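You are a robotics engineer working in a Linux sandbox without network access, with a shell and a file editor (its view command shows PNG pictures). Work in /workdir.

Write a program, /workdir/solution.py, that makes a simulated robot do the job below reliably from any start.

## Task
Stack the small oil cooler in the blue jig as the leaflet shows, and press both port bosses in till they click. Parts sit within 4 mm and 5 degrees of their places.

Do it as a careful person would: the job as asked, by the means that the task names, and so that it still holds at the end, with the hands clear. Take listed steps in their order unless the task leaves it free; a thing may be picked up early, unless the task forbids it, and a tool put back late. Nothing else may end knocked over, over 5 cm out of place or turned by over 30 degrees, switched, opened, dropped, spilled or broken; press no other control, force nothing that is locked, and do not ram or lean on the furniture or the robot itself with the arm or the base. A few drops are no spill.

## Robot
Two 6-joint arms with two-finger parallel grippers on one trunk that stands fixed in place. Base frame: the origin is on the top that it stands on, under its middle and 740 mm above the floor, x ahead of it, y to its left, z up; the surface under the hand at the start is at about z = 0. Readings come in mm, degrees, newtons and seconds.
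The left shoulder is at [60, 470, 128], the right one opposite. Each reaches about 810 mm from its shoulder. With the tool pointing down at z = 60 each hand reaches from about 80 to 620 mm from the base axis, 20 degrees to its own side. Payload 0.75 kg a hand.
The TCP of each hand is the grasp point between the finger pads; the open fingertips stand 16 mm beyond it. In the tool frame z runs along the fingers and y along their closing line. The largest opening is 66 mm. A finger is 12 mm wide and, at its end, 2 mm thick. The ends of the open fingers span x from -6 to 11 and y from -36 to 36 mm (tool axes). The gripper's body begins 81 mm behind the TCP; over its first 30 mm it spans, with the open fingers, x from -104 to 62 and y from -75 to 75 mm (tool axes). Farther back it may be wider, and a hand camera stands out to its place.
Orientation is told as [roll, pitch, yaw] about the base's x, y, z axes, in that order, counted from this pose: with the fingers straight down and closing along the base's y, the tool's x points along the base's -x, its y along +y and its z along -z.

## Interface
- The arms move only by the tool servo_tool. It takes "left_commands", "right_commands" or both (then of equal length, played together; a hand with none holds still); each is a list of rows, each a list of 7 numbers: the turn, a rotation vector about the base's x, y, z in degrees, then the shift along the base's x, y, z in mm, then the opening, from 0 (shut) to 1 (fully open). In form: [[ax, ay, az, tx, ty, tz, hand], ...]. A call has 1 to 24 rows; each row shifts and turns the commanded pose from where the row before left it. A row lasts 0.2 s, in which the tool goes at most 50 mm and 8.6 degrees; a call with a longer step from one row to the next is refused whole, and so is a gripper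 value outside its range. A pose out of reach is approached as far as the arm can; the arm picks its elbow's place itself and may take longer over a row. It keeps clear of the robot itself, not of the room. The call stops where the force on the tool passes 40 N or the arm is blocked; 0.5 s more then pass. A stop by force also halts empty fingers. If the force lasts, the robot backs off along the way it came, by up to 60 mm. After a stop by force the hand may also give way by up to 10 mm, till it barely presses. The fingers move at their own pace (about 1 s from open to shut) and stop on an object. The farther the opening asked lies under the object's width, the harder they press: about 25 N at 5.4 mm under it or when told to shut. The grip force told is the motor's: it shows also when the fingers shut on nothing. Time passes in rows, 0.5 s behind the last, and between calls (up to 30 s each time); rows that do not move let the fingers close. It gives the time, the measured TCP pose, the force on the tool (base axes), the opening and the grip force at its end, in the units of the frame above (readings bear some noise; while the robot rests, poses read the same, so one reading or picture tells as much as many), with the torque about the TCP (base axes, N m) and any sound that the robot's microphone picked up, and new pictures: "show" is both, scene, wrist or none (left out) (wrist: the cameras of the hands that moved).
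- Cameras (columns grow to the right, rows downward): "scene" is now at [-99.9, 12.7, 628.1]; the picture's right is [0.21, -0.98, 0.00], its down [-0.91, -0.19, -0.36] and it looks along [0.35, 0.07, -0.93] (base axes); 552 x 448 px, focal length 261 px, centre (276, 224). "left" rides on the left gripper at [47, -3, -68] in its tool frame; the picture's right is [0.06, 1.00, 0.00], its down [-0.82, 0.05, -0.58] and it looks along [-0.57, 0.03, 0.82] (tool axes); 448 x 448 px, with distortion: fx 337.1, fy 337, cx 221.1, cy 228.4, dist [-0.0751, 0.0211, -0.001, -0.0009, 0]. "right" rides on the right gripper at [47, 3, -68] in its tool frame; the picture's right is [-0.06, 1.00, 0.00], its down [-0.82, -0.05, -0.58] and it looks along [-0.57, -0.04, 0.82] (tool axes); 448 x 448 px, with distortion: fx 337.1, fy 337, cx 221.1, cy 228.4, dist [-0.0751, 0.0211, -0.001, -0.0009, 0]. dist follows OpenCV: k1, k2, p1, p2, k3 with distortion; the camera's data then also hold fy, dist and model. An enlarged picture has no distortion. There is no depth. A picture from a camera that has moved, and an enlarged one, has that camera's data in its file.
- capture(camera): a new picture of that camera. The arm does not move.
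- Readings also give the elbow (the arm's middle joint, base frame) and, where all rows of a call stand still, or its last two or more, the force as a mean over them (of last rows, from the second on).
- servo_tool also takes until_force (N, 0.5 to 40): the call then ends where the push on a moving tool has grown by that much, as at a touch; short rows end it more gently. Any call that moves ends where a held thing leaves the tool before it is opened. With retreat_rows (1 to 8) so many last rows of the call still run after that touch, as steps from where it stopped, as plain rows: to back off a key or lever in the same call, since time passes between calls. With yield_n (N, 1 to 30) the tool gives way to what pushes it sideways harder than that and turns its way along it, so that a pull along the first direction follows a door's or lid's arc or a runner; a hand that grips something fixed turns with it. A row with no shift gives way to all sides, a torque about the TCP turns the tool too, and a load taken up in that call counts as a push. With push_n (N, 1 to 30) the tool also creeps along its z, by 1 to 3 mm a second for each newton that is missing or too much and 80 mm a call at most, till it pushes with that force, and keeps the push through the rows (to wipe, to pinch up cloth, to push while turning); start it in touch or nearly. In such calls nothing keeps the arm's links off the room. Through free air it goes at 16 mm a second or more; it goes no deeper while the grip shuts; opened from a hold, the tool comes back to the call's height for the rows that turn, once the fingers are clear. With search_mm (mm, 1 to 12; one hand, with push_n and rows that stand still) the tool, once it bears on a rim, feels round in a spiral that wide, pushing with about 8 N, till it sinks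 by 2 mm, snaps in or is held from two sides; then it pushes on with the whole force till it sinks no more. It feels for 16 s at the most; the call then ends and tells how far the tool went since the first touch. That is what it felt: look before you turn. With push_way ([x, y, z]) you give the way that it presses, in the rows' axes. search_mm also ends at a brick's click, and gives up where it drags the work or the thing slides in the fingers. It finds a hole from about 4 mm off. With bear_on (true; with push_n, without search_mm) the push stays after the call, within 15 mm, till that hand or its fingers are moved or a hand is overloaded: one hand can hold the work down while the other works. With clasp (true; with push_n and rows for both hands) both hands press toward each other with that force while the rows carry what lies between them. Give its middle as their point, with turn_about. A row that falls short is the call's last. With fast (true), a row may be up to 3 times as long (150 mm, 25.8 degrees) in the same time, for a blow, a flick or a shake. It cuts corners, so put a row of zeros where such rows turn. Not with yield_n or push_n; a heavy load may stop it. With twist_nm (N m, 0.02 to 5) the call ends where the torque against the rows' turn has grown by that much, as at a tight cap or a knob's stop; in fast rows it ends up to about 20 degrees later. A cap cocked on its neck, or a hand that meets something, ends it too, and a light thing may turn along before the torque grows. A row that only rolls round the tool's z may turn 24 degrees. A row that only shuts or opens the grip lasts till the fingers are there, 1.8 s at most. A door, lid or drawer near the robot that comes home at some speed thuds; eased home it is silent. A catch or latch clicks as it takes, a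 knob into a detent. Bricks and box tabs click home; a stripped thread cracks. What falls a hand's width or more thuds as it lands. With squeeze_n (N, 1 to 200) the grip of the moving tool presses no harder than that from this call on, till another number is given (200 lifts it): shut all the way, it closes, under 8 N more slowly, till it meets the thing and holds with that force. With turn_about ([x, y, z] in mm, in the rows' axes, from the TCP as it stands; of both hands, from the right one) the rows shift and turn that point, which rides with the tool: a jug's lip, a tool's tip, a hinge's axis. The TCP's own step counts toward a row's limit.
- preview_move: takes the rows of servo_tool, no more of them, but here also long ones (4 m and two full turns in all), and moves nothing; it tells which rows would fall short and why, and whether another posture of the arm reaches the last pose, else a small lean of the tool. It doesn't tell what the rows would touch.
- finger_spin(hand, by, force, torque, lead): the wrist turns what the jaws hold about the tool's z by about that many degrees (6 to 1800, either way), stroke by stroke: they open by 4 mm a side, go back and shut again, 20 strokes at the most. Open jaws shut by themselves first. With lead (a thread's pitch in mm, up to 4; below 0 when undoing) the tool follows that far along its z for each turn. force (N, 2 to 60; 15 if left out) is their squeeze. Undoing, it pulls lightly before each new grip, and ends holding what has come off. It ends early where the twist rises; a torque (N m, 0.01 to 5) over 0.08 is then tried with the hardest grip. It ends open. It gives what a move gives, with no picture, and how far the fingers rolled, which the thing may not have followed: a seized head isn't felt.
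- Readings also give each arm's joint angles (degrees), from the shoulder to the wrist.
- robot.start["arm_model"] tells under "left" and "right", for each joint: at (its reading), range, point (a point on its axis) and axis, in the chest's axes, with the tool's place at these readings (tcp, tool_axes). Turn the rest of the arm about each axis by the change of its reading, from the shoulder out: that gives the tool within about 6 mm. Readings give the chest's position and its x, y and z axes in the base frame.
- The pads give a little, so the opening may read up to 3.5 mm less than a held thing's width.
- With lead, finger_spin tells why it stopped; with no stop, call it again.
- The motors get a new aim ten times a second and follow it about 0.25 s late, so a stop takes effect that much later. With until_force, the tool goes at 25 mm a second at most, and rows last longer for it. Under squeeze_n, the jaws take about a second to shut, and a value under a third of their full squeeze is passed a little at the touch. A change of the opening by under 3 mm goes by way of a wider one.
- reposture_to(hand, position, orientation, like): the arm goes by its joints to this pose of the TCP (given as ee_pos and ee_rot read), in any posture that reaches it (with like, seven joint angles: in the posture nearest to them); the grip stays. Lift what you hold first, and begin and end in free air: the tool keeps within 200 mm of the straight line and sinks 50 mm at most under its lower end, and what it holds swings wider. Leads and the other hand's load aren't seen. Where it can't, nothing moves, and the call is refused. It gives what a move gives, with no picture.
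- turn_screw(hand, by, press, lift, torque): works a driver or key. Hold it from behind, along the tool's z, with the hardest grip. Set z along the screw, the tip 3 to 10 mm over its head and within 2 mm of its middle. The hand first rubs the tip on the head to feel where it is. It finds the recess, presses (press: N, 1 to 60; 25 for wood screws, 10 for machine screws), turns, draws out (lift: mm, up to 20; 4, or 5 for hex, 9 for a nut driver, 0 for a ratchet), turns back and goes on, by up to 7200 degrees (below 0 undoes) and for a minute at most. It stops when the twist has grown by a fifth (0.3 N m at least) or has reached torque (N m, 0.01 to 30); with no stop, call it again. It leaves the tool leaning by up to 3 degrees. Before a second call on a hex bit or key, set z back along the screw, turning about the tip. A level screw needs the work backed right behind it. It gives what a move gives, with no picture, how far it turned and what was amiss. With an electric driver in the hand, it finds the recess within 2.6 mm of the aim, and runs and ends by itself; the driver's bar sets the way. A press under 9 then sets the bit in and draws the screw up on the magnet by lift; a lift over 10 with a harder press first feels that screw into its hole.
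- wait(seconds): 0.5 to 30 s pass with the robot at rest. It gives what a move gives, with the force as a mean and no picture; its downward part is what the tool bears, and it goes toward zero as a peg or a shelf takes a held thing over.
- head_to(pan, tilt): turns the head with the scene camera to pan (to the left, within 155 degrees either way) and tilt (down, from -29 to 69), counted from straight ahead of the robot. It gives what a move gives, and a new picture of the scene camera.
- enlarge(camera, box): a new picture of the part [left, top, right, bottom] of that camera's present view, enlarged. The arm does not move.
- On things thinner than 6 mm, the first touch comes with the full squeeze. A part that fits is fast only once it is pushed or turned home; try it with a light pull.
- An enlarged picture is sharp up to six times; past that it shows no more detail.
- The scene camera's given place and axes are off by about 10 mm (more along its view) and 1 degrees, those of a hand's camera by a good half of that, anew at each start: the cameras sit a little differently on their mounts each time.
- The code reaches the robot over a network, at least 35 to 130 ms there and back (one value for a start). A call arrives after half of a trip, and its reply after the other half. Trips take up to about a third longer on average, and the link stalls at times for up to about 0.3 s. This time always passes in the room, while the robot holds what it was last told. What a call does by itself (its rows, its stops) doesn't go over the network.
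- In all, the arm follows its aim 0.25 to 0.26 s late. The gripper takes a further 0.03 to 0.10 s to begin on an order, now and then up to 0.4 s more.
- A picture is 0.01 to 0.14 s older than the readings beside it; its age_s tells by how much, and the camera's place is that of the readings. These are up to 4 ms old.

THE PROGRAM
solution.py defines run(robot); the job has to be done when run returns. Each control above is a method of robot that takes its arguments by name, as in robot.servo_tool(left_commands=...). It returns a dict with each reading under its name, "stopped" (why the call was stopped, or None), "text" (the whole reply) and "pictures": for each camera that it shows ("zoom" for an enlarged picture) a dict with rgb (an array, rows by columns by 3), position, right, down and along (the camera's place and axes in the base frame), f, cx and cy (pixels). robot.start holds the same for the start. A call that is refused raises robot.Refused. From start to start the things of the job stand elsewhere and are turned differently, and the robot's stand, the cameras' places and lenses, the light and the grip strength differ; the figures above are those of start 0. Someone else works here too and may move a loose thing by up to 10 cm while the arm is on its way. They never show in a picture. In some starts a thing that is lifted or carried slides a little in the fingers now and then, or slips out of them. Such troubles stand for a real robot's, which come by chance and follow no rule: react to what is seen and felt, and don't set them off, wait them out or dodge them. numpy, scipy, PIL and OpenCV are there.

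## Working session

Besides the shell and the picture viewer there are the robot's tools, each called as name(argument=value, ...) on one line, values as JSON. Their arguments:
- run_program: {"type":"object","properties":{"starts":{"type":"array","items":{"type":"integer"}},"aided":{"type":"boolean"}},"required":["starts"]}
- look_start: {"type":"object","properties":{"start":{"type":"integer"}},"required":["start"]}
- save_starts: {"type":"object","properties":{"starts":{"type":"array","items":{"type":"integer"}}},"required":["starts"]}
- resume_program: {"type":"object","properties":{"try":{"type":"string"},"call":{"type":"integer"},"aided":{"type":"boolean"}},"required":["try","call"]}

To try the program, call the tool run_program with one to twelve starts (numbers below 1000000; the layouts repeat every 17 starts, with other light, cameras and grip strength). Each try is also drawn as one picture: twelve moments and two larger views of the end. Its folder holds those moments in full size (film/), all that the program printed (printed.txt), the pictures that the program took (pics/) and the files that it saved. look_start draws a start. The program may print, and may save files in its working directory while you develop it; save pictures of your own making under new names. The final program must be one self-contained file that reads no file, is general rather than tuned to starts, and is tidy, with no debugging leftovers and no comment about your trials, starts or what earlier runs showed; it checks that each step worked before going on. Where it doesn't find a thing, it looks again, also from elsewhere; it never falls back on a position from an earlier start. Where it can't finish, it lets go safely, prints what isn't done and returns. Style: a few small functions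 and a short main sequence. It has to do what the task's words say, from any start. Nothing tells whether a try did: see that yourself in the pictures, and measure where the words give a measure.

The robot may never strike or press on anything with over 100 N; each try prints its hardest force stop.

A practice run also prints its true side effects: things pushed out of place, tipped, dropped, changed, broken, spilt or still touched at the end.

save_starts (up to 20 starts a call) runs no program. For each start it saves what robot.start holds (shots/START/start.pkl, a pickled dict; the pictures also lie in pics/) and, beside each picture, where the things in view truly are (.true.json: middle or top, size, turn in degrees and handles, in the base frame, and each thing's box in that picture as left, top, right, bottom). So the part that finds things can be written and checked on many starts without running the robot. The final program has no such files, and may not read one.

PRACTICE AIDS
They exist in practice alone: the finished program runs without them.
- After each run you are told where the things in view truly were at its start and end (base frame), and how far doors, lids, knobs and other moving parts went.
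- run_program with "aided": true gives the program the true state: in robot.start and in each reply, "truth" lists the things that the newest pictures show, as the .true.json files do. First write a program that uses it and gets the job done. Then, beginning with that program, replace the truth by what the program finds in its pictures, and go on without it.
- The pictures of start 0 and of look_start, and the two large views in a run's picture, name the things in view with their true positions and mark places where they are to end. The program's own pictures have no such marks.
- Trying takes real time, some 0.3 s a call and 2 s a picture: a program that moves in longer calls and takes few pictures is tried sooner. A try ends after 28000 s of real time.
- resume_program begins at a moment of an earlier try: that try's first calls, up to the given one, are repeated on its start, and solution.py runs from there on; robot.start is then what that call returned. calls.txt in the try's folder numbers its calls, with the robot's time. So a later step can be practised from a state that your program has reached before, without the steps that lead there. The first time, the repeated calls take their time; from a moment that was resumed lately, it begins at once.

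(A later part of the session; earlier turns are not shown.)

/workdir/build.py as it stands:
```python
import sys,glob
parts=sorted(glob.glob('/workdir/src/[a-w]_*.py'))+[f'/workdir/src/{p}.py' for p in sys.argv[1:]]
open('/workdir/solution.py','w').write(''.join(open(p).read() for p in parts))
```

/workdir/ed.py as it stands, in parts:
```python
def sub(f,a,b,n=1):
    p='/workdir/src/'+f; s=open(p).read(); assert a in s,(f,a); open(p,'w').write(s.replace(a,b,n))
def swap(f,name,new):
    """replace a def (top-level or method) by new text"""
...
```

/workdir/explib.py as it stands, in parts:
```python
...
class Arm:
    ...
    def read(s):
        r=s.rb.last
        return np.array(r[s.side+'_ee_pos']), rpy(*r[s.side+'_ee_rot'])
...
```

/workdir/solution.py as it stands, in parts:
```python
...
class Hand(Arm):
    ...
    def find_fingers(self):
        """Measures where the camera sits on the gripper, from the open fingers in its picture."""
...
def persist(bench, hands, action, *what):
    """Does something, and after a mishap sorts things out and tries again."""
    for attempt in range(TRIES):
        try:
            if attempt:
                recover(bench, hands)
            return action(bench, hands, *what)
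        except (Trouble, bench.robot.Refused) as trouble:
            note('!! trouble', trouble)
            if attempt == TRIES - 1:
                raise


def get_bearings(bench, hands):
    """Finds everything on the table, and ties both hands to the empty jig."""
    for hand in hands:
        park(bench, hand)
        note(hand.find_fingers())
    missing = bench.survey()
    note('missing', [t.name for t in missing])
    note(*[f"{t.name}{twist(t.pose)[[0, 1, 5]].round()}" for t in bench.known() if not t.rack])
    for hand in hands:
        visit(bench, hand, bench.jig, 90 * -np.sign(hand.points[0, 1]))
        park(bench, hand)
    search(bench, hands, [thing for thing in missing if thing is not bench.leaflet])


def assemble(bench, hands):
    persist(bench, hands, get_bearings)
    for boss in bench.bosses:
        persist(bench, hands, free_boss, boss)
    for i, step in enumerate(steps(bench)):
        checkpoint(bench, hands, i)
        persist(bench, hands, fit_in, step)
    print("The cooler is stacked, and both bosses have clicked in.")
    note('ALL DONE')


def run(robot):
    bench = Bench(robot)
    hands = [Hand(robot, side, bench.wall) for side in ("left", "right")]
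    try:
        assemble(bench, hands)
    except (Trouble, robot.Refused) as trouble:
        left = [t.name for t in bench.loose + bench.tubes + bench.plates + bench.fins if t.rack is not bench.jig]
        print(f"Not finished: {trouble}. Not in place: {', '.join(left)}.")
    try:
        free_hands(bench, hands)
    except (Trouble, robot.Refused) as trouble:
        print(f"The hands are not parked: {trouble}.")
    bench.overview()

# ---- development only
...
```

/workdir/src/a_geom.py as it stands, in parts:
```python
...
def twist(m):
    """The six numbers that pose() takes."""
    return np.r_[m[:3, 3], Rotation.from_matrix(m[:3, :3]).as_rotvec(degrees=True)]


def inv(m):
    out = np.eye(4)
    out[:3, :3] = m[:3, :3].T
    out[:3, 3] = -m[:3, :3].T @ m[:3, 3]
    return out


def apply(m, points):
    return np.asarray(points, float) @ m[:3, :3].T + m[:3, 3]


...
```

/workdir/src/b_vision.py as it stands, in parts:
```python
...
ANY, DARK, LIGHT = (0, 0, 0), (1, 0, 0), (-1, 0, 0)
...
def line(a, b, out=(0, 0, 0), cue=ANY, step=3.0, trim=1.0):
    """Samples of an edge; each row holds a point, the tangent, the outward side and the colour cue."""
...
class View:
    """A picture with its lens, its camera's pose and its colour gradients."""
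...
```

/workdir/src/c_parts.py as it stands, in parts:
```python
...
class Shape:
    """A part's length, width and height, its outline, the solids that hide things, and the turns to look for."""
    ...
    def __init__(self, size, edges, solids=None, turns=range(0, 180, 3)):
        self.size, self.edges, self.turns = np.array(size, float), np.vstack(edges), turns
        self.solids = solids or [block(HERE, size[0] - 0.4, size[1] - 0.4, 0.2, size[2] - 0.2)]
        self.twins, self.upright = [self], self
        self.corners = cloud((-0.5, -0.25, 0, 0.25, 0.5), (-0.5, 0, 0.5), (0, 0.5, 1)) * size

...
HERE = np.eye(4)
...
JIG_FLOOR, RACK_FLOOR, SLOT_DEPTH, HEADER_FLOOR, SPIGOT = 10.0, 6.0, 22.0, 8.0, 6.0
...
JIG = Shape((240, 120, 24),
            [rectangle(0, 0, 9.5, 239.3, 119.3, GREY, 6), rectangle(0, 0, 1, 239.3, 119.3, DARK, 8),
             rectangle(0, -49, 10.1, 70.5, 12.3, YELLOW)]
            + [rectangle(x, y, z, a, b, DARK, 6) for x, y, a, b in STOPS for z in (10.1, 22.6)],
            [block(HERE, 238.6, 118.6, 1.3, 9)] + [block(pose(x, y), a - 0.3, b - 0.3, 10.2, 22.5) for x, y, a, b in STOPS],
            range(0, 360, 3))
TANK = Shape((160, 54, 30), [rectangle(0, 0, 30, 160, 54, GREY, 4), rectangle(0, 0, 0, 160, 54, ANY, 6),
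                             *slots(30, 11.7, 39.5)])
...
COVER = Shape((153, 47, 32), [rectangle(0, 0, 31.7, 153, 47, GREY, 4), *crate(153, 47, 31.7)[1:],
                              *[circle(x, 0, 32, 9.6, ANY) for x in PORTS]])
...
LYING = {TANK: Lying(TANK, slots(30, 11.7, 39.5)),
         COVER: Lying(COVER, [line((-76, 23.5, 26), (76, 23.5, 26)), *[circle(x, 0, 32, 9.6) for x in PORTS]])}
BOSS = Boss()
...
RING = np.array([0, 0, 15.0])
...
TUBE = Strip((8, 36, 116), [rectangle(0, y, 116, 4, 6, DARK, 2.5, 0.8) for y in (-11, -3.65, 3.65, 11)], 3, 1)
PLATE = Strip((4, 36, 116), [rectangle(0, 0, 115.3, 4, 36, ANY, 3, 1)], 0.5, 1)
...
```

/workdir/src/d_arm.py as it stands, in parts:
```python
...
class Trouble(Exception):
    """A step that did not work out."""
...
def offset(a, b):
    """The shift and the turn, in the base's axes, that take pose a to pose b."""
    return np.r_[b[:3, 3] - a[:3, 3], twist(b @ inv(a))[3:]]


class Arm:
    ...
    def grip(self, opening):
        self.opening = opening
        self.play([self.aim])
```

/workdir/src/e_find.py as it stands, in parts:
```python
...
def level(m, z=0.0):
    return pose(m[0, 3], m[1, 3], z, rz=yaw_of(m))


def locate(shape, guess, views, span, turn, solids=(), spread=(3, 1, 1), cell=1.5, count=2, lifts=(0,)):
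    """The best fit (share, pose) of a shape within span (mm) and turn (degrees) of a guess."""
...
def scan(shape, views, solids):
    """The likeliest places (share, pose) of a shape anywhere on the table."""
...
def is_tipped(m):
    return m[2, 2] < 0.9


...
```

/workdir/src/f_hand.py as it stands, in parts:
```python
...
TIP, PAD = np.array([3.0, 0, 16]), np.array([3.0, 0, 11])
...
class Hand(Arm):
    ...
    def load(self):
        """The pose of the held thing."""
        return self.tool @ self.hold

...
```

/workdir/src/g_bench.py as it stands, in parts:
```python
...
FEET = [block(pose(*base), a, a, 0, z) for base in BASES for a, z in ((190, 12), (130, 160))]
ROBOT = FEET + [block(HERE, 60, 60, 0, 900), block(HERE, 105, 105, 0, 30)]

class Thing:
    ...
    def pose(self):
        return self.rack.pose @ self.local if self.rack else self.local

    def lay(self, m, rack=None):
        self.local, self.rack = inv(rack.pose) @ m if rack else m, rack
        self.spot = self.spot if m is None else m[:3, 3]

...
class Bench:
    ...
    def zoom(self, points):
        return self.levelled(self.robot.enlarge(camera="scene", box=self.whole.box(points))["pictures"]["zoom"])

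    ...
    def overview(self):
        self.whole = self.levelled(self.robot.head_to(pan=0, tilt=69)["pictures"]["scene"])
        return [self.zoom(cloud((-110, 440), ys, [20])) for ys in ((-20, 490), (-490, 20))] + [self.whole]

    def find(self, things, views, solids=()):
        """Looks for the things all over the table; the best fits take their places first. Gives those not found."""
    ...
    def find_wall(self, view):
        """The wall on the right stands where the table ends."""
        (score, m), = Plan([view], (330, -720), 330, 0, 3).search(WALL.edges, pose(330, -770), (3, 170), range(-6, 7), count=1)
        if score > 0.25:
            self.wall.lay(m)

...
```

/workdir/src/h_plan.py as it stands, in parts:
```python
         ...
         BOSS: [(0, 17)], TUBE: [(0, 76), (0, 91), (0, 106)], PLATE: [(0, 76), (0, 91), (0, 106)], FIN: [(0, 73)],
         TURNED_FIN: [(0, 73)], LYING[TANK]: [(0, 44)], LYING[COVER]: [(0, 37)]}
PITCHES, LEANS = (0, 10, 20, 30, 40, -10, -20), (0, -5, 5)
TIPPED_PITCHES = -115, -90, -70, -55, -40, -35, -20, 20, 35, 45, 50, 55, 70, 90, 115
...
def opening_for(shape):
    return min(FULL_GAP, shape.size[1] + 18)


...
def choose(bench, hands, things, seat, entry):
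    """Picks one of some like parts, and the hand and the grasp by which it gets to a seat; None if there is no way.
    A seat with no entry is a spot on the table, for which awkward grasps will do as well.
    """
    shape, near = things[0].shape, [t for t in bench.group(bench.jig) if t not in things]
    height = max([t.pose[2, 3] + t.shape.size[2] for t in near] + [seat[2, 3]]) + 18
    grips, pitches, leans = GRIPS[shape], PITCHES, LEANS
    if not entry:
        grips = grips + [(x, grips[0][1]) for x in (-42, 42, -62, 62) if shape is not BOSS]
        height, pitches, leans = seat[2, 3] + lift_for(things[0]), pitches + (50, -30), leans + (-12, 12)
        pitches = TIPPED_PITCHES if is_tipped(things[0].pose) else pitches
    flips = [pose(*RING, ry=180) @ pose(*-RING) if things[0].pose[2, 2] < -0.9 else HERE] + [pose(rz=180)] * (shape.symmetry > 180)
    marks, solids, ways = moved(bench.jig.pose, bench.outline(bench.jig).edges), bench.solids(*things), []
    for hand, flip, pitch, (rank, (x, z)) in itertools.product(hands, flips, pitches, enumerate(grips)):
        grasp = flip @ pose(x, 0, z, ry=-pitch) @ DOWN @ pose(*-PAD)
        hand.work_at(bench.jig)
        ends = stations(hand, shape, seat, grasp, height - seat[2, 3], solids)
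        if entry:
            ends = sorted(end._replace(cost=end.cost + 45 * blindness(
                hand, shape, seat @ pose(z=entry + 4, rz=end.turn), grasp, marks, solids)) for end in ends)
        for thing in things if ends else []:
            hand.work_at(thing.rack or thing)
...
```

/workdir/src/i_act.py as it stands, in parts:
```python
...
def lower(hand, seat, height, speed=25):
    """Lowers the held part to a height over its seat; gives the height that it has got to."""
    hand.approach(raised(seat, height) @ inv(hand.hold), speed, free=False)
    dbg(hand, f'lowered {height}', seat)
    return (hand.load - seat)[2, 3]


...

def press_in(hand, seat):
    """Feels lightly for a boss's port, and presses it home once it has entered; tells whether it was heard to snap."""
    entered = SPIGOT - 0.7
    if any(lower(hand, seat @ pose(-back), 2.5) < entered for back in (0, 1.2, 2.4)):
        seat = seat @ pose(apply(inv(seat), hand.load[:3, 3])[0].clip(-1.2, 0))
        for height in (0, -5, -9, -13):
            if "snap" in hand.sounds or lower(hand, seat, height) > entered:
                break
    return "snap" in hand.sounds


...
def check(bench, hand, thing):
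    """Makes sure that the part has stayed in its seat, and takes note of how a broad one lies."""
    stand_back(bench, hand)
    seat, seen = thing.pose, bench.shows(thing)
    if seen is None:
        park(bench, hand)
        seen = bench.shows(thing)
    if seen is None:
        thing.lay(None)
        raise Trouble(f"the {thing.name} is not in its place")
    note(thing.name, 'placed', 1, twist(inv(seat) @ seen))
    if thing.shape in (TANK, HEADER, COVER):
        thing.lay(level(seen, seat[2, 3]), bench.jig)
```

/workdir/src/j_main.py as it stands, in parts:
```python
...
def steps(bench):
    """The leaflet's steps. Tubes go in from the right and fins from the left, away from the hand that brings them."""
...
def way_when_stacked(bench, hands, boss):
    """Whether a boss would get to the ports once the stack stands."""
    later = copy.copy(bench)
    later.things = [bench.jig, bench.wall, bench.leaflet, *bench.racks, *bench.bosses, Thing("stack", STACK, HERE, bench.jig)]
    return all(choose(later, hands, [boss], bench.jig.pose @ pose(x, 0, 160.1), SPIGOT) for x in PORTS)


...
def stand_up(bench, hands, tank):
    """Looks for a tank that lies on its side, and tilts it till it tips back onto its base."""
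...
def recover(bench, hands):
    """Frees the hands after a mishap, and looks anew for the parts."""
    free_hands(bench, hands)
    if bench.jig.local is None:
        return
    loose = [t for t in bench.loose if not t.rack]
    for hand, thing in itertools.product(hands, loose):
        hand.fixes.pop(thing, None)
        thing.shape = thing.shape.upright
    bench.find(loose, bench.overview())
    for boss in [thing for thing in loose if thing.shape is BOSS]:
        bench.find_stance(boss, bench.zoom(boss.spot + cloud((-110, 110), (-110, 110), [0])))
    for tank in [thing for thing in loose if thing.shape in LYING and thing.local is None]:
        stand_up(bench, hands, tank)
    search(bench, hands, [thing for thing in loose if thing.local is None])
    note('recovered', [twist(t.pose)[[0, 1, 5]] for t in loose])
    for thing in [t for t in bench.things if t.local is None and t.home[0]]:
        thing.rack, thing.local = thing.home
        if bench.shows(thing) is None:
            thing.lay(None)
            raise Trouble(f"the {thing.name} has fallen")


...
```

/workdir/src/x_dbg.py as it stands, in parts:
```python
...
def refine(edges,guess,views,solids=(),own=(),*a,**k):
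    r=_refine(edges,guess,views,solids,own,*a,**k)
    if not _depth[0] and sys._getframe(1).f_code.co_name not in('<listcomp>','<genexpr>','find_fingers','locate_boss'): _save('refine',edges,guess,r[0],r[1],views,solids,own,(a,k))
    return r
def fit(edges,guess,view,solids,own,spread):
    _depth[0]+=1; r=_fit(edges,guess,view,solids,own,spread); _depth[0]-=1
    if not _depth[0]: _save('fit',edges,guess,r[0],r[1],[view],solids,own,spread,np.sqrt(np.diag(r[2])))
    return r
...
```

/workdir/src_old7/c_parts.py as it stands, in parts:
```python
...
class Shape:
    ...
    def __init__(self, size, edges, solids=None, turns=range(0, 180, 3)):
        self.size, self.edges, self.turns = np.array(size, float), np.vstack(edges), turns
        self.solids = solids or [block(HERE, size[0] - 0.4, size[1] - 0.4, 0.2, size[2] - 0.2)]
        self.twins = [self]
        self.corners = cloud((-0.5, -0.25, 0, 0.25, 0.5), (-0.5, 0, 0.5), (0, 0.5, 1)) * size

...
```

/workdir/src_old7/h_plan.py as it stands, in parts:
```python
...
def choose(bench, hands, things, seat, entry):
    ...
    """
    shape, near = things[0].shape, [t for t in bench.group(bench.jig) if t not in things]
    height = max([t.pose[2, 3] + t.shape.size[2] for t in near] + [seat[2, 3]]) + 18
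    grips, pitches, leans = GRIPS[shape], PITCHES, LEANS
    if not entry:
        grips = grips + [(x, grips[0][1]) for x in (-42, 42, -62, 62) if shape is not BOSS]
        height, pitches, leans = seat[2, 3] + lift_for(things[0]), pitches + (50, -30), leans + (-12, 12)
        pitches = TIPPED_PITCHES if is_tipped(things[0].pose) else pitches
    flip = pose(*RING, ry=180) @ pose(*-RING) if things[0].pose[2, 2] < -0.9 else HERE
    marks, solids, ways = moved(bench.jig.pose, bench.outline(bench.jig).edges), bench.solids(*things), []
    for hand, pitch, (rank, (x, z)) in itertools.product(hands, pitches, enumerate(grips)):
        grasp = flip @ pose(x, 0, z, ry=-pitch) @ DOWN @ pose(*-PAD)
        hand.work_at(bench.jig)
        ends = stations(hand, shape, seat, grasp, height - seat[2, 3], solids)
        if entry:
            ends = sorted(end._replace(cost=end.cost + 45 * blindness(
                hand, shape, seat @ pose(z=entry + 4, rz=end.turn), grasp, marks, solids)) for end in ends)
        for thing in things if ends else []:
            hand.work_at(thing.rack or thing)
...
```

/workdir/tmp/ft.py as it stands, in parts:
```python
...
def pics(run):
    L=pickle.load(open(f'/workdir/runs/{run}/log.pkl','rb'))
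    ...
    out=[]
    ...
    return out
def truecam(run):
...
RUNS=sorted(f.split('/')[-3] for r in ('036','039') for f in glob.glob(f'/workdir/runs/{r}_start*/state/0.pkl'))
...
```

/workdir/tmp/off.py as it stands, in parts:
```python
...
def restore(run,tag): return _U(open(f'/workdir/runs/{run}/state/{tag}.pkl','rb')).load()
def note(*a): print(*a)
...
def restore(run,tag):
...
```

```bash
cd /workdir && cat ed.py && cat > tmp/e.py <<'E'
from ed import *
import re
s=open('src/c_parts.py').read()
s=re.sub(r'class Lying\(Shape\):.*?self.upright = upright\n\n\n','',s,flags=re.S)
s=re.sub(r'LYING = \{.*?\]\)\}\n','',s,flags=re.S)
s=s.replace('self.twins, self.upright = [self], self','self.twins = [self]')
open('src/c_parts.py','w').write(s)
s=open('src/j_main.py').read()
s=re.sub(r'def stand_up\(.*?\n\n\n','',s,count=1,flags=re.S)
s=s.replace('        thing.shape = thing.shape.upright\n','')
s=s.replace('''    for tank in [thing for thing in loose if thing.shape in LYING and thing.local is None]:
        stand_up(bench, hands, tank)
''','')
open('src/j_main.py','w').write(s)
sub('h_plan.py',', LYING[TANK]: [(0, 44)], LYING[COVER]: [(0, 37)]}','}')
sub('h_plan.py','''    flips = [pose(*RING, ry=180) @ pose(*-RING) if things[0].pose[2, 2] < -0.9 else HERE] + [pose(rz=180)] * (shape.symmetry > 180)
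''','''    flip = pose(*RING, ry=180) @ pose(*-RING) if things[0].pose[2, 2] < -0.9 else HERE
''')
sub('h_plan.py','for hand, flip, pitch, (rank, (x, z)) in itertools.product(hands, flips, pitches, enumerate(grips)):','for hand, pitch, (rank, (x, z)) in itertools.product(hands, pitches, enumerate(grips)):')
sub('h_plan.py','''        pitches = TIPPED_PITCHES if is_tipped(things[0].pose) else pitches
''','''        pitches = TIPPED_PITCHES if is_tipped(things[0].pose) else pitches
    elif shape is BOSS:
        pitches = [pitch for pitch in pitches if pitch > -20]       # held so, it would tip as it is pressed
''')
sub('g_bench.py','''ROBOT = FEET +''','''PLINTH = [(162, 490, 8), (162, 428, 8), (103, 369, 0), (17, 369, 0), (-30, 416, 0)]      # the left base plate's inner rim
PLINTHS = Shape((200, 980, 8), [line(a, b, np.cross((0, 0, side), b - a), DARK, 5) for side in (1, -1)
                                for rim in [np.array(PLINTH) * (1, side, 1)] for a, b in zip(rim, rim[1:])])
ROBOT = FEET +''')
swap('g_bench.py','survey','''    def realign(self, views, change):
        """Learns that all that the head camera shows is truly moved by change."""
        self.levelling = change @ self.levelling
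        for view in views:
            view.camera = change @ view.camera

    def survey(self):
        """Levels the camera by the jig, centres it by the arms' base plates, and finds all else; gives what is missing."""
        views = self.overview()
        share, m = max(scan(JIG, views, []), key=lambda fit: fit[0])
        if share < 0.6:
            raise Trouble("the jig is nowhere to be seen")
        close = self.zoom(apply(m, JIG.corners * 1.1))
        m = refine(JIG.edges, m, [close], own=JIG.solids, spread=(20, 20, 20, 1, 1, 5), prior=level(m, m[2, 3]))[0]
        self.realign(views, level(m) @ inv(m))
        share, plinths = locate(PLINTHS, HERE, views, 36, 3, spread=(3, 0.3, 0.05), cell=2.5)
        note('plinths', share, twist(plinths))
        change = inv(level(plinths)) if share > 0.4 else HERE
        self.realign(views, change)
        self.jig.lay(change @ level(m))
        self.find_wall(self.whole)
        return [thing for group in ([self.leaflet], self.loose, self.racks) for thing in self.find(group, views)]
''')
E
PYTHONPATH=. python3 tmp/e.py; sed -n '/def find_wall/,$p' src/g_bench.py; cat > tmp/ft2.py <<'E'
exec(open('/workdir/tmp/ft.py').read().split("if __name__")[0])
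import time
E=[]
for run in RUNS:
    P=pics(run); b,h=restore(run,0); lev,true=truecam(run)
    views=[View(p) for p in (P[1],P[2],P[0])]
    for v in views: v.camera=b.levelling@v.camera
    t=time.time(); share,m=locate(PLINTHS,HERE,views,36,3,spread=(3,0.3,0.05),cell=2.5)
    e=offset(true,inv(level(m))@b.jig.pose); E.append(e)
    print(run,round(share,2),twist(m),'jig err',e[[0,1,5]],round(time.time()-t,1))
print(np.mean(E,0).round(2).tolist(),np.std(E,0).round(2).tolist())
E
python3 tmp/ft2.py
```

```text
def sub(f,a,b,n=1):
    p='/workdir/src/'+f; s=open(p).read(); assert a in s,(f,a); open(p,'w').write(s.replace(a,b,n))
def swap(f,name,new):
    """replace a def (top-level or method) by new text"""
    import re
    p='/workdir/src/'+f; s=open(p).read()
    m=re.search(r'^( *)def '+name+r'\(',s,re.M); assert m,(f,name); ind=len(m.group(1))
    lines=s[m.start():].split('\n'); k=1
    while k<len(lines) and (not lines[k].strip() or len(lines[k])-len(lines[k].lstrip())>ind): k+=1
    while not lines[k-1].strip(): k-=1
    open(p,'w').write(s[:m.start()]+'\n'.join(([new.strip('\n')] if new.strip() else [])+lines[k if new.strip() else k+(1 if ind else 2):]))
    def find_wall(self, view):
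        """The wall on the right stands where the table ends."""
        (score, m), = Plan([view], (330, -720), 330, 0, 3).search(WALL.edges, pose(330, -770), (3, 170), range(-6, 7), count=1)
        if score > 0.25:
            self.wall.lay(m)

    def realign(self, views, change):
        """Learns that all that the head camera shows is truly moved by change."""
        self.levelling = change @ self.levelling
        for view in views:
            view.camera = change @ view.camera

    def survey(self):
        """Levels the camera by the jig, centres it by the arms' base plates, and finds all else; gives what is missing."""
        views = self.overview()
        share, m = max(scan(JIG, views, []), key=lambda fit: fit[0])
        if share < 0.6:
            raise Trouble("the jig is nowhere to be seen")
        close = self.zoom(apply(m, JIG.corners * 1.1))
        m = refine(JIG.edges, m, [close], own=JIG.solids, spread=(20, 20, 20, 1, 1, 5), prior=level(m, m[2, 3]))[0]
        self.realign(views, level(m) @ inv(m))
        share, plinths = locate(PLINTHS, HERE, views, 36, 3, spread=(3, 0.3, 0.05), cell=2.5)
        note('plinths', share, twist(plinths))
        change = inv(level(plinths)) if share > 0.4 else HERE
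        self.realign(views, change)
        self.jig.lay(change @ level(m))
        self.find_wall(self.whole)
        return [thing for group in ([self.leaflet], self.loose, self.racks) for thing in self.find(group, views)]


def on_table(m, z, eye):
    """Slides a fitted pose along the line of sight to its point at height z, down onto the table."""
    point = apply(m, (0, 0, z))
    return pose(*(eye + (point - eye) * (z - eye[2]) / (point[2] - eye[2]))[:2], rz=yaw_of(m))
036_start34 0.78 [  5.7 -11.9  -0.3   0.    0.   -0. ] jig err [-1.1  0.9 -0. ] 0.2
036_start35 0.92 [-3.1  2.7 -0.1 -0.   0.  -0.2] jig err [-1.1 -0.   0.1] 0.1
036_start36 0.84 [-1.2 -0.2 -0.9 -0.   0.  -0.3] jig err [-1.3  1.1 -0. ] 0.1
036_start37 0.93 [  1.1 -19.8  -0.2   0.    0.   -1.2] jig err [-1.1  0.4  0. ] 0.1
036_start38 0.92 [-5.   5.5 -0.7 -0.   0.  -0.1] jig err [-1.1  0.8 -0. ] 0.1
036_start39 0.93 [17.9  5.9 -0.2 -0.   0.  -0.3] jig err [-1.  -0.1  0.1] 0.1
036_start40 0.88 [ 4.  -4.4 -1.1  0.1  0.   0.6] jig err [-1.5  1.4 -0.1] 0.1
036_start41 0.92 [-8.9  0.9 -0.2  0.   0.  -0.7] jig err [-1.1 -0.2 -0. ] 0.1
036_start42 0.93 [ 5.5  1.3  0.   0.   0.  -0.6] jig err [-0.9  0.1  0. ] 0.1
036_start43 0.93 [11.1 10.8 -0.1 -0.   0.   1.1] jig err [-1.  -0.3  0. ] 0.1
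036_start44 0.91 [12.1  6.5  0.1 -0.   0.  -0.2] jig err [-0.9 -0.2  0.1] 0.1
036_start45 0.92 [ 6.1 -2.3  0.   0.   0.  -0.1] jig err [-1.3  0.3  0. ] 0.1
039_start46 0.93 [-6.4  1.8 -0.3 -0.   0.   0.1] jig err [-1.1 -0.1  0. ] 0.1
039_start47 0.93 [-4.9 -2.5 -1.1 -0.   0.   0.2] jig err [-1.3  1.   0. ] 0.1
039_start48 0.83 [-14.4  -2.8  -1.6   0.    0.    0. ] jig err [-1.7  1.5 -0. ] 0.1
039_start49 0.93 [ 4.3 -2.1 -0.2  0.   0.   0.6] jig err [-0.9  0.2  0. ] 0.1
039_start50 0.92 [ 5.1 -3.9 -0.6  0.   0.  -0.3] jig err [-1.1  0.7 -0. ] 0.2
039_start51 0.77 [-3.9 -7.2 -0.2 -0.   0.  -0. ] jig err [-1.1  0.6  0. ] 0.1
039_start52 0.92 [16.5 10.6  0.1 -0.   0.   0.2] jig err [-1.  -0.2  0. ] 0.1
039_start53 0.91 [-5.3 12.  -1.1 -0.   0.   1. ] jig err [-1.4  0.9 -0. ] 0.1
039_start54 0.93 [-4.9  7.4 -0.8 -0.   0.  -0. ] jig err [-1.  0.  0.] 0.1
039_start55 0.92 [-1.4  5.6 -0.5 -0.   0.  -0.1] jig err [-1.2  0.7  0. ] 0.2
039_start56 0.92 [ 20.2 -11.7   0.1   0.    0.   -0.2] jig err [-0.7  0.5 -0.1] 0.1
039_start57 0.88 [-19.4   4.8  -1.4   0.    0.   -0.4] jig err [-1.5  1.5 -0. ] 0.1
[-1.14, 0.47, 0.0, 0.0, 0.0, 0.0] [0.22, 0.58, 0.0, 0.0, 0.0, 0.03]
```

```bash
cd /workdir && cat > tmp/e.py <<'E'
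from ed import *
sub('g_bench.py','[(162, 490, 8), (162, 428, 8), (103, 369, 0), (17, 369, 0), (-30, 416, 0)]','[(161, 490, 8), (161, 428, 8), (102, 369, 0), (16, 369, 0), (-31, 416, 0)]')
swap('i_act.py','press_in','''def has_clicked(hand):
    """Whether a boss was heard to snap in, and not to pop out again."""
    return hand.sounds.rfind("snap") > hand.sounds.rfind("pop")


def press_in(hand, seat):
    """Feels lightly for a boss's port, and presses it home once it has entered; tells whether it stays there."""
    entered = SPIGOT - 0.7
    if any(lower(hand, seat @ pose(-back), 2.5) < entered for back in (0, 1.2, 2.4)):
        seat = seat @ pose(apply(inv(seat), hand.load[:3, 3])[0].clip(-1.2, 0))
        for height in (0, -5, -9, -13):
            if has_clicked(hand) or lower(hand, seat, height) > entered:
                break
    if has_clicked(hand):
        hand.grip(opening_for(BOSS))
    if hand.opening and not has_clicked(hand):
        hand.grip(0)
    return has_clicked(hand)
''')
sub('i_act.py','''    if seen is None:
        thing.lay(None)''','''    if seen is None or thing.shape is BOSS and not has_clicked(hand):
        thing.lay(None)''')
E
PYTHONPATH=. python3 tmp/e.py; cat > tmp/pl2.py <<'E'
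exec(open('/workdir/tmp/ft.py').read().split("if __name__")[0])
import time,multiprocessing as mp
def job(run):
    b,hands=restore(run,0); lev,true=truecam(run); ch=true@inv(b.jig.pose)
    for t in b.things:
        if t.local is not None and not t.rack: t.lay(ch@t.local)
    for h in hands:
        h.fixes={k:(v[0]+(true-b0[run])[:3,3],v[1],v[2]) for k,v in h.fixes.items()}
    out=[]; t=time.time()
    out.append([way_when_stacked(b,hands,x) for x in b.bosses])
    for step in steps(b):
        things = sorted([t for t in step.things if t.rack is not b.jig], key=lambda t: t.pose[1, 3]); seat=step.support.pose@step.seat
        w = choose(b, hands, things[::max(1, len(things) - 1)], seat, step.entry)
        if w:
            thing,hand,grasp,pitch,lean,turn,height=w; g=apply(grasp,PAD)
            out.append(f"{thing.name[:2]}{hand.side[0].upper()}{pitch}"+(f"z{g[2]:.0f}" if thing.shape in(TUBE,PLATE) and g[2]>77 else '')+(f"x{g[0]:.0f}" if abs(g[0])>1 else '')+(f'/{lean}' if lean else ''))
            for h in hands: h.parked=h is not hand
        else: thing=things[0]; turn=0; out.append(f'**{thing.name}**')
        thing.lay(seat@pose(rz=turn),b.jig)
    return ' '.join(map(str,(run,int(run.split('start')[1])%17,round(time.time()-t),*out)))
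b0={r:restore(r,0)[0].jig.pose for r in RUNS}
with mp.Pool(4) as p:
    for l in p.imap(job,sys.argv[1:] or RUNS): print(l,flush=True)
E
nproc; time python3 tmp/pl2.py
```

```text
2
036_start34 0 85 [True, True] loL-10 tuL0 tuL10 tuL10 tuL0 tuL0 tuL0 siL20 siL0 fiR20 fiR10 fiR10 fiR10 fiR0 fiR0 fiR0 heR0 upR0 boR10 boL0
036_start35 1 80 [True, True] loL0 tuL10 tuL10 tuL10 tuL0 tuL0 tuL0 siL20 siL0 fiR-10 fiR10 fiR10 fiR10 fiR0 fiR0 fiR0 heR0 upR0 boL10 boL-10
036_start36 2 81 [True, True] loL0 tuL10 tuL20 tuL10 tuL10 tuL10 tuL0 siR30 siL0 fiR10 fiR0 fiR0 fiR0 fiR10 fiR0 fiR0 heR0 upR-10 boR20 boL0
036_start37 3 76 [True, True] loL0 tuL10 tuL10 tuL10 tuL0 tuL0 tuL0 siL20z91 siL0 fiR-10 fiR10 fiR10 fiR10 fiR0 fiR0 fiR0 heR0 upR10 boL-10 boL0
036_start38 4 57 [True, True] loL0 tuL10 tuL20 tuL20 tuL10 tuL10 tuL0 siL30z91 siL0 fiR10 fiR0 fiR0 fiR0 fiR10 fiR0 fiR0 heR-10 upR0 boL20 boL0
036_start39 5 69 [True, True] loL0 tuL10 tuL10 tuL10 tuL0 tuL0 tuL0 siL20 siL0 fiR-20 fiR10 fiR10 fiR10 fiR0 fiR0 fiR0 heR0x-22 upR20 boL10 boL-10
036_start40 6 74 [True, True] loL0 tuL10 tuL20 tuL20 tuL10 tuL10 tuL0 siL30z91 siL0 fiR0 fiR0 fiR0 fiR0 fiR10 fiR0 fiR0 heR0 upR0 boR0 boL0
036_start41 7 70 [True, True] loL0 tuL0 tuL0 tuL0 tuL0 tuL0 tuL0 siL10z91 siL0 fiL30 fiR-20 fiR20 fiR10 fiR10 fiR10 fiR0 heR10 upR10 boL0 boL-10
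036_start42 8 84 [True, True] loL0 tuL10 tuL10 tuL10 tuL0 tuL0 tuL0 siL20 siL0 fiR-10 fiR10 fiR10 fiR10 fiR0 fiR0 fiR0 heR0 upR0 boR10 boL0
036_start43 9 82 [True, True] loL0 tuL10 tuL10 tuL10 tuL10 tuL0 tuL0 siL20 siL0 fiR-10 fiR10 fiR10 fiR10 fiR0 fiR0 fiR0 heR0 upR0 boR10 boL0
036_start44 10 66 [True, True] loL0 tuL0 tuL10 tuL10 tuL0 tuL0 tuL0 siL20 siL10 fiR10 fiR10 fiR10 fiR0 fiR0 fiR10 fiR20 heR0 upR0 boL-10 boL0
036_start45 11 78 [True, True] loL0 tuL0 tuL10 tuL10 tuL0 tuL0 tuL0 siL20 siL10z91 fiR10 fiR10 fiR10 fiR0 fiR0 fiR0 fiR10 heR0 upR-10x-18 boL10 boL0
039_start46 12 76 [True, True] loL0 tuL10 tuL10 tuL10 tuL0 tuL0 tuL0 siL20 siL0 fiR20 fiR10 fiR10 fiR10 fiR0 fiR0 fiR0 heR0 upR-10x-18 boL10 boL0
039_start47 13 76 [True, True] loL0 tuL10 tuL20 tuL10 tuL10 tuL10 tuL10 siR30 siL0 fiR10 fiR0 fiR0 fiR0 fiR10 fiR0 fiR0 heR10x-22 upR0 boR10 boL0
039_start48 14 76 [True, True] loL10x-22 tuR30 tuR30z91 tuL30 tuL30z91 tuL20 tuL20z91 siR20 siL10 fiR0 fiR0 fiR0 fiR0 fiR0 fiR0 fiR0 heR0 upR0 boR10 boL20
039_start49 15 85 [True, True] loL0 tuL10 tuL10 tuL10 tuL0 tuL0 tuL0 siL20 siL0 fiR-10 fiR10 fiR10 fiR10 fiR0 fiR0 fiR0 heR0 upR-10 boL10 boL0
039_start50 16 84 [True, True] loL0 tuL20 tuL20 tuL20z91 tuL20 tuL10 tuL10 siL30z91 siL0 fiR0 fiR0 fiR0 fiR0 fiR0 fiR0 fiR0 heR0 upR0 boR30 boL0
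039_start51 0 74 [True, True] loL-10 tuL10 tuL10 tuL10 tuL10 tuL0 tuL0 siL20 siL0 fiR-20 fiR10 fiR10 fiR10 fiR0 fiR0 fiR0 heR0 upR0 boR10 boL0
039_start52 1 69 [True, True] loL0 tuL10 tuL10 tuL10 tuL0 tuL0 tuL0 siL20 siL0 fiR-10 fiR10 fiR10 fiR10 fiR0 fiR0 fiR0 heR0 upR0 boL10 boL-10
039_start53 2 76 [True, True] loL0 tuL10 tuL20 tuL20z91 tuL10 tuL10 tuL0 siR30 siL0 fiR10 fiR0 fiR0 fiR0 fiR10 fiR0 fiR0 heR-10 upR-10 boR20 boL0
039_start54 3 85 [True, True] loL0 tuL10 tuL10 tuL10 tuL0 tuL0 tuL0 siL20 siL0 fiR-10 fiR10 fiR10 fiR10 fiR0 fiR0 fiR0 heR0 upR10 boL-10 boL0
039_start55 4 77 [True, True] loL0 tuL10 tuL20 tuL20 tuL10 tuL10 tuL10 siL30z91 siL0 fiR0 fiR0 fiR0 fiR0 fiR10 fiR0 fiR0 heR-10 upR0 boL30 boL0
039_start56 5 85 [True, True] loL0 tuL10 tuL10 tuL10 tuL0 tuL0 tuL0 siL20 siL0 fiR10 fiR10 fiR10 fiR10 fiR0 fiR0 fiR0 heR0x-22 upR20 boL10 boL-10
039_start57 6 79 [True, True] loL-10 tuL10 tuL20 tuL20 tuL10 tuL10 tuL10 siL30z91 siL0 fiR10 fiR0 fiR0 fiR0 fiR10 fiR0 fiR0 heR0 upR0 boR0 boL0
real	7m54.144s
user	14m53.891s
sys	0m25.297s
```

```bash
cd /workdir && cat > final.py <<'E'
"""Builds the tidy solution.py."""
import glob,re,sys
s=''.join(open(p).read() for p in sorted(glob.glob('/workdir/src/[a-w]_*.py')))
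s=s.replace('note(hand.find_fingers())','hand.find_fingers()')
s=re.sub(r'^ +(dbg|note|checkpoint)\(.*\n','',s,flags=re.M)
for a,b in (('for i, step in enumerate(steps(bench)):','for step in steps(bench):'),
            ('except (Trouble, bench.robot.Refused) as trouble:','except (Trouble, bench.robot.Refused):'),
            ('{trouble}.")\n    bench.overview()\n','{trouble}.")\n')):
    assert a in s,a; s=s.replace(a,b)
open(sys.argv[1] if sys.argv[1:] else '/workdir/solution.py','w').write(s)
E
python3 final.py tmp/final.py && python3 -m pyflakes tmp/final.py; wc -l tmp/final.py; python3 build.py x_dbg && python3 -m py_compile solution.py
```

```text
1694 tmp/final.py
python3.13: No module named pyflakes
```

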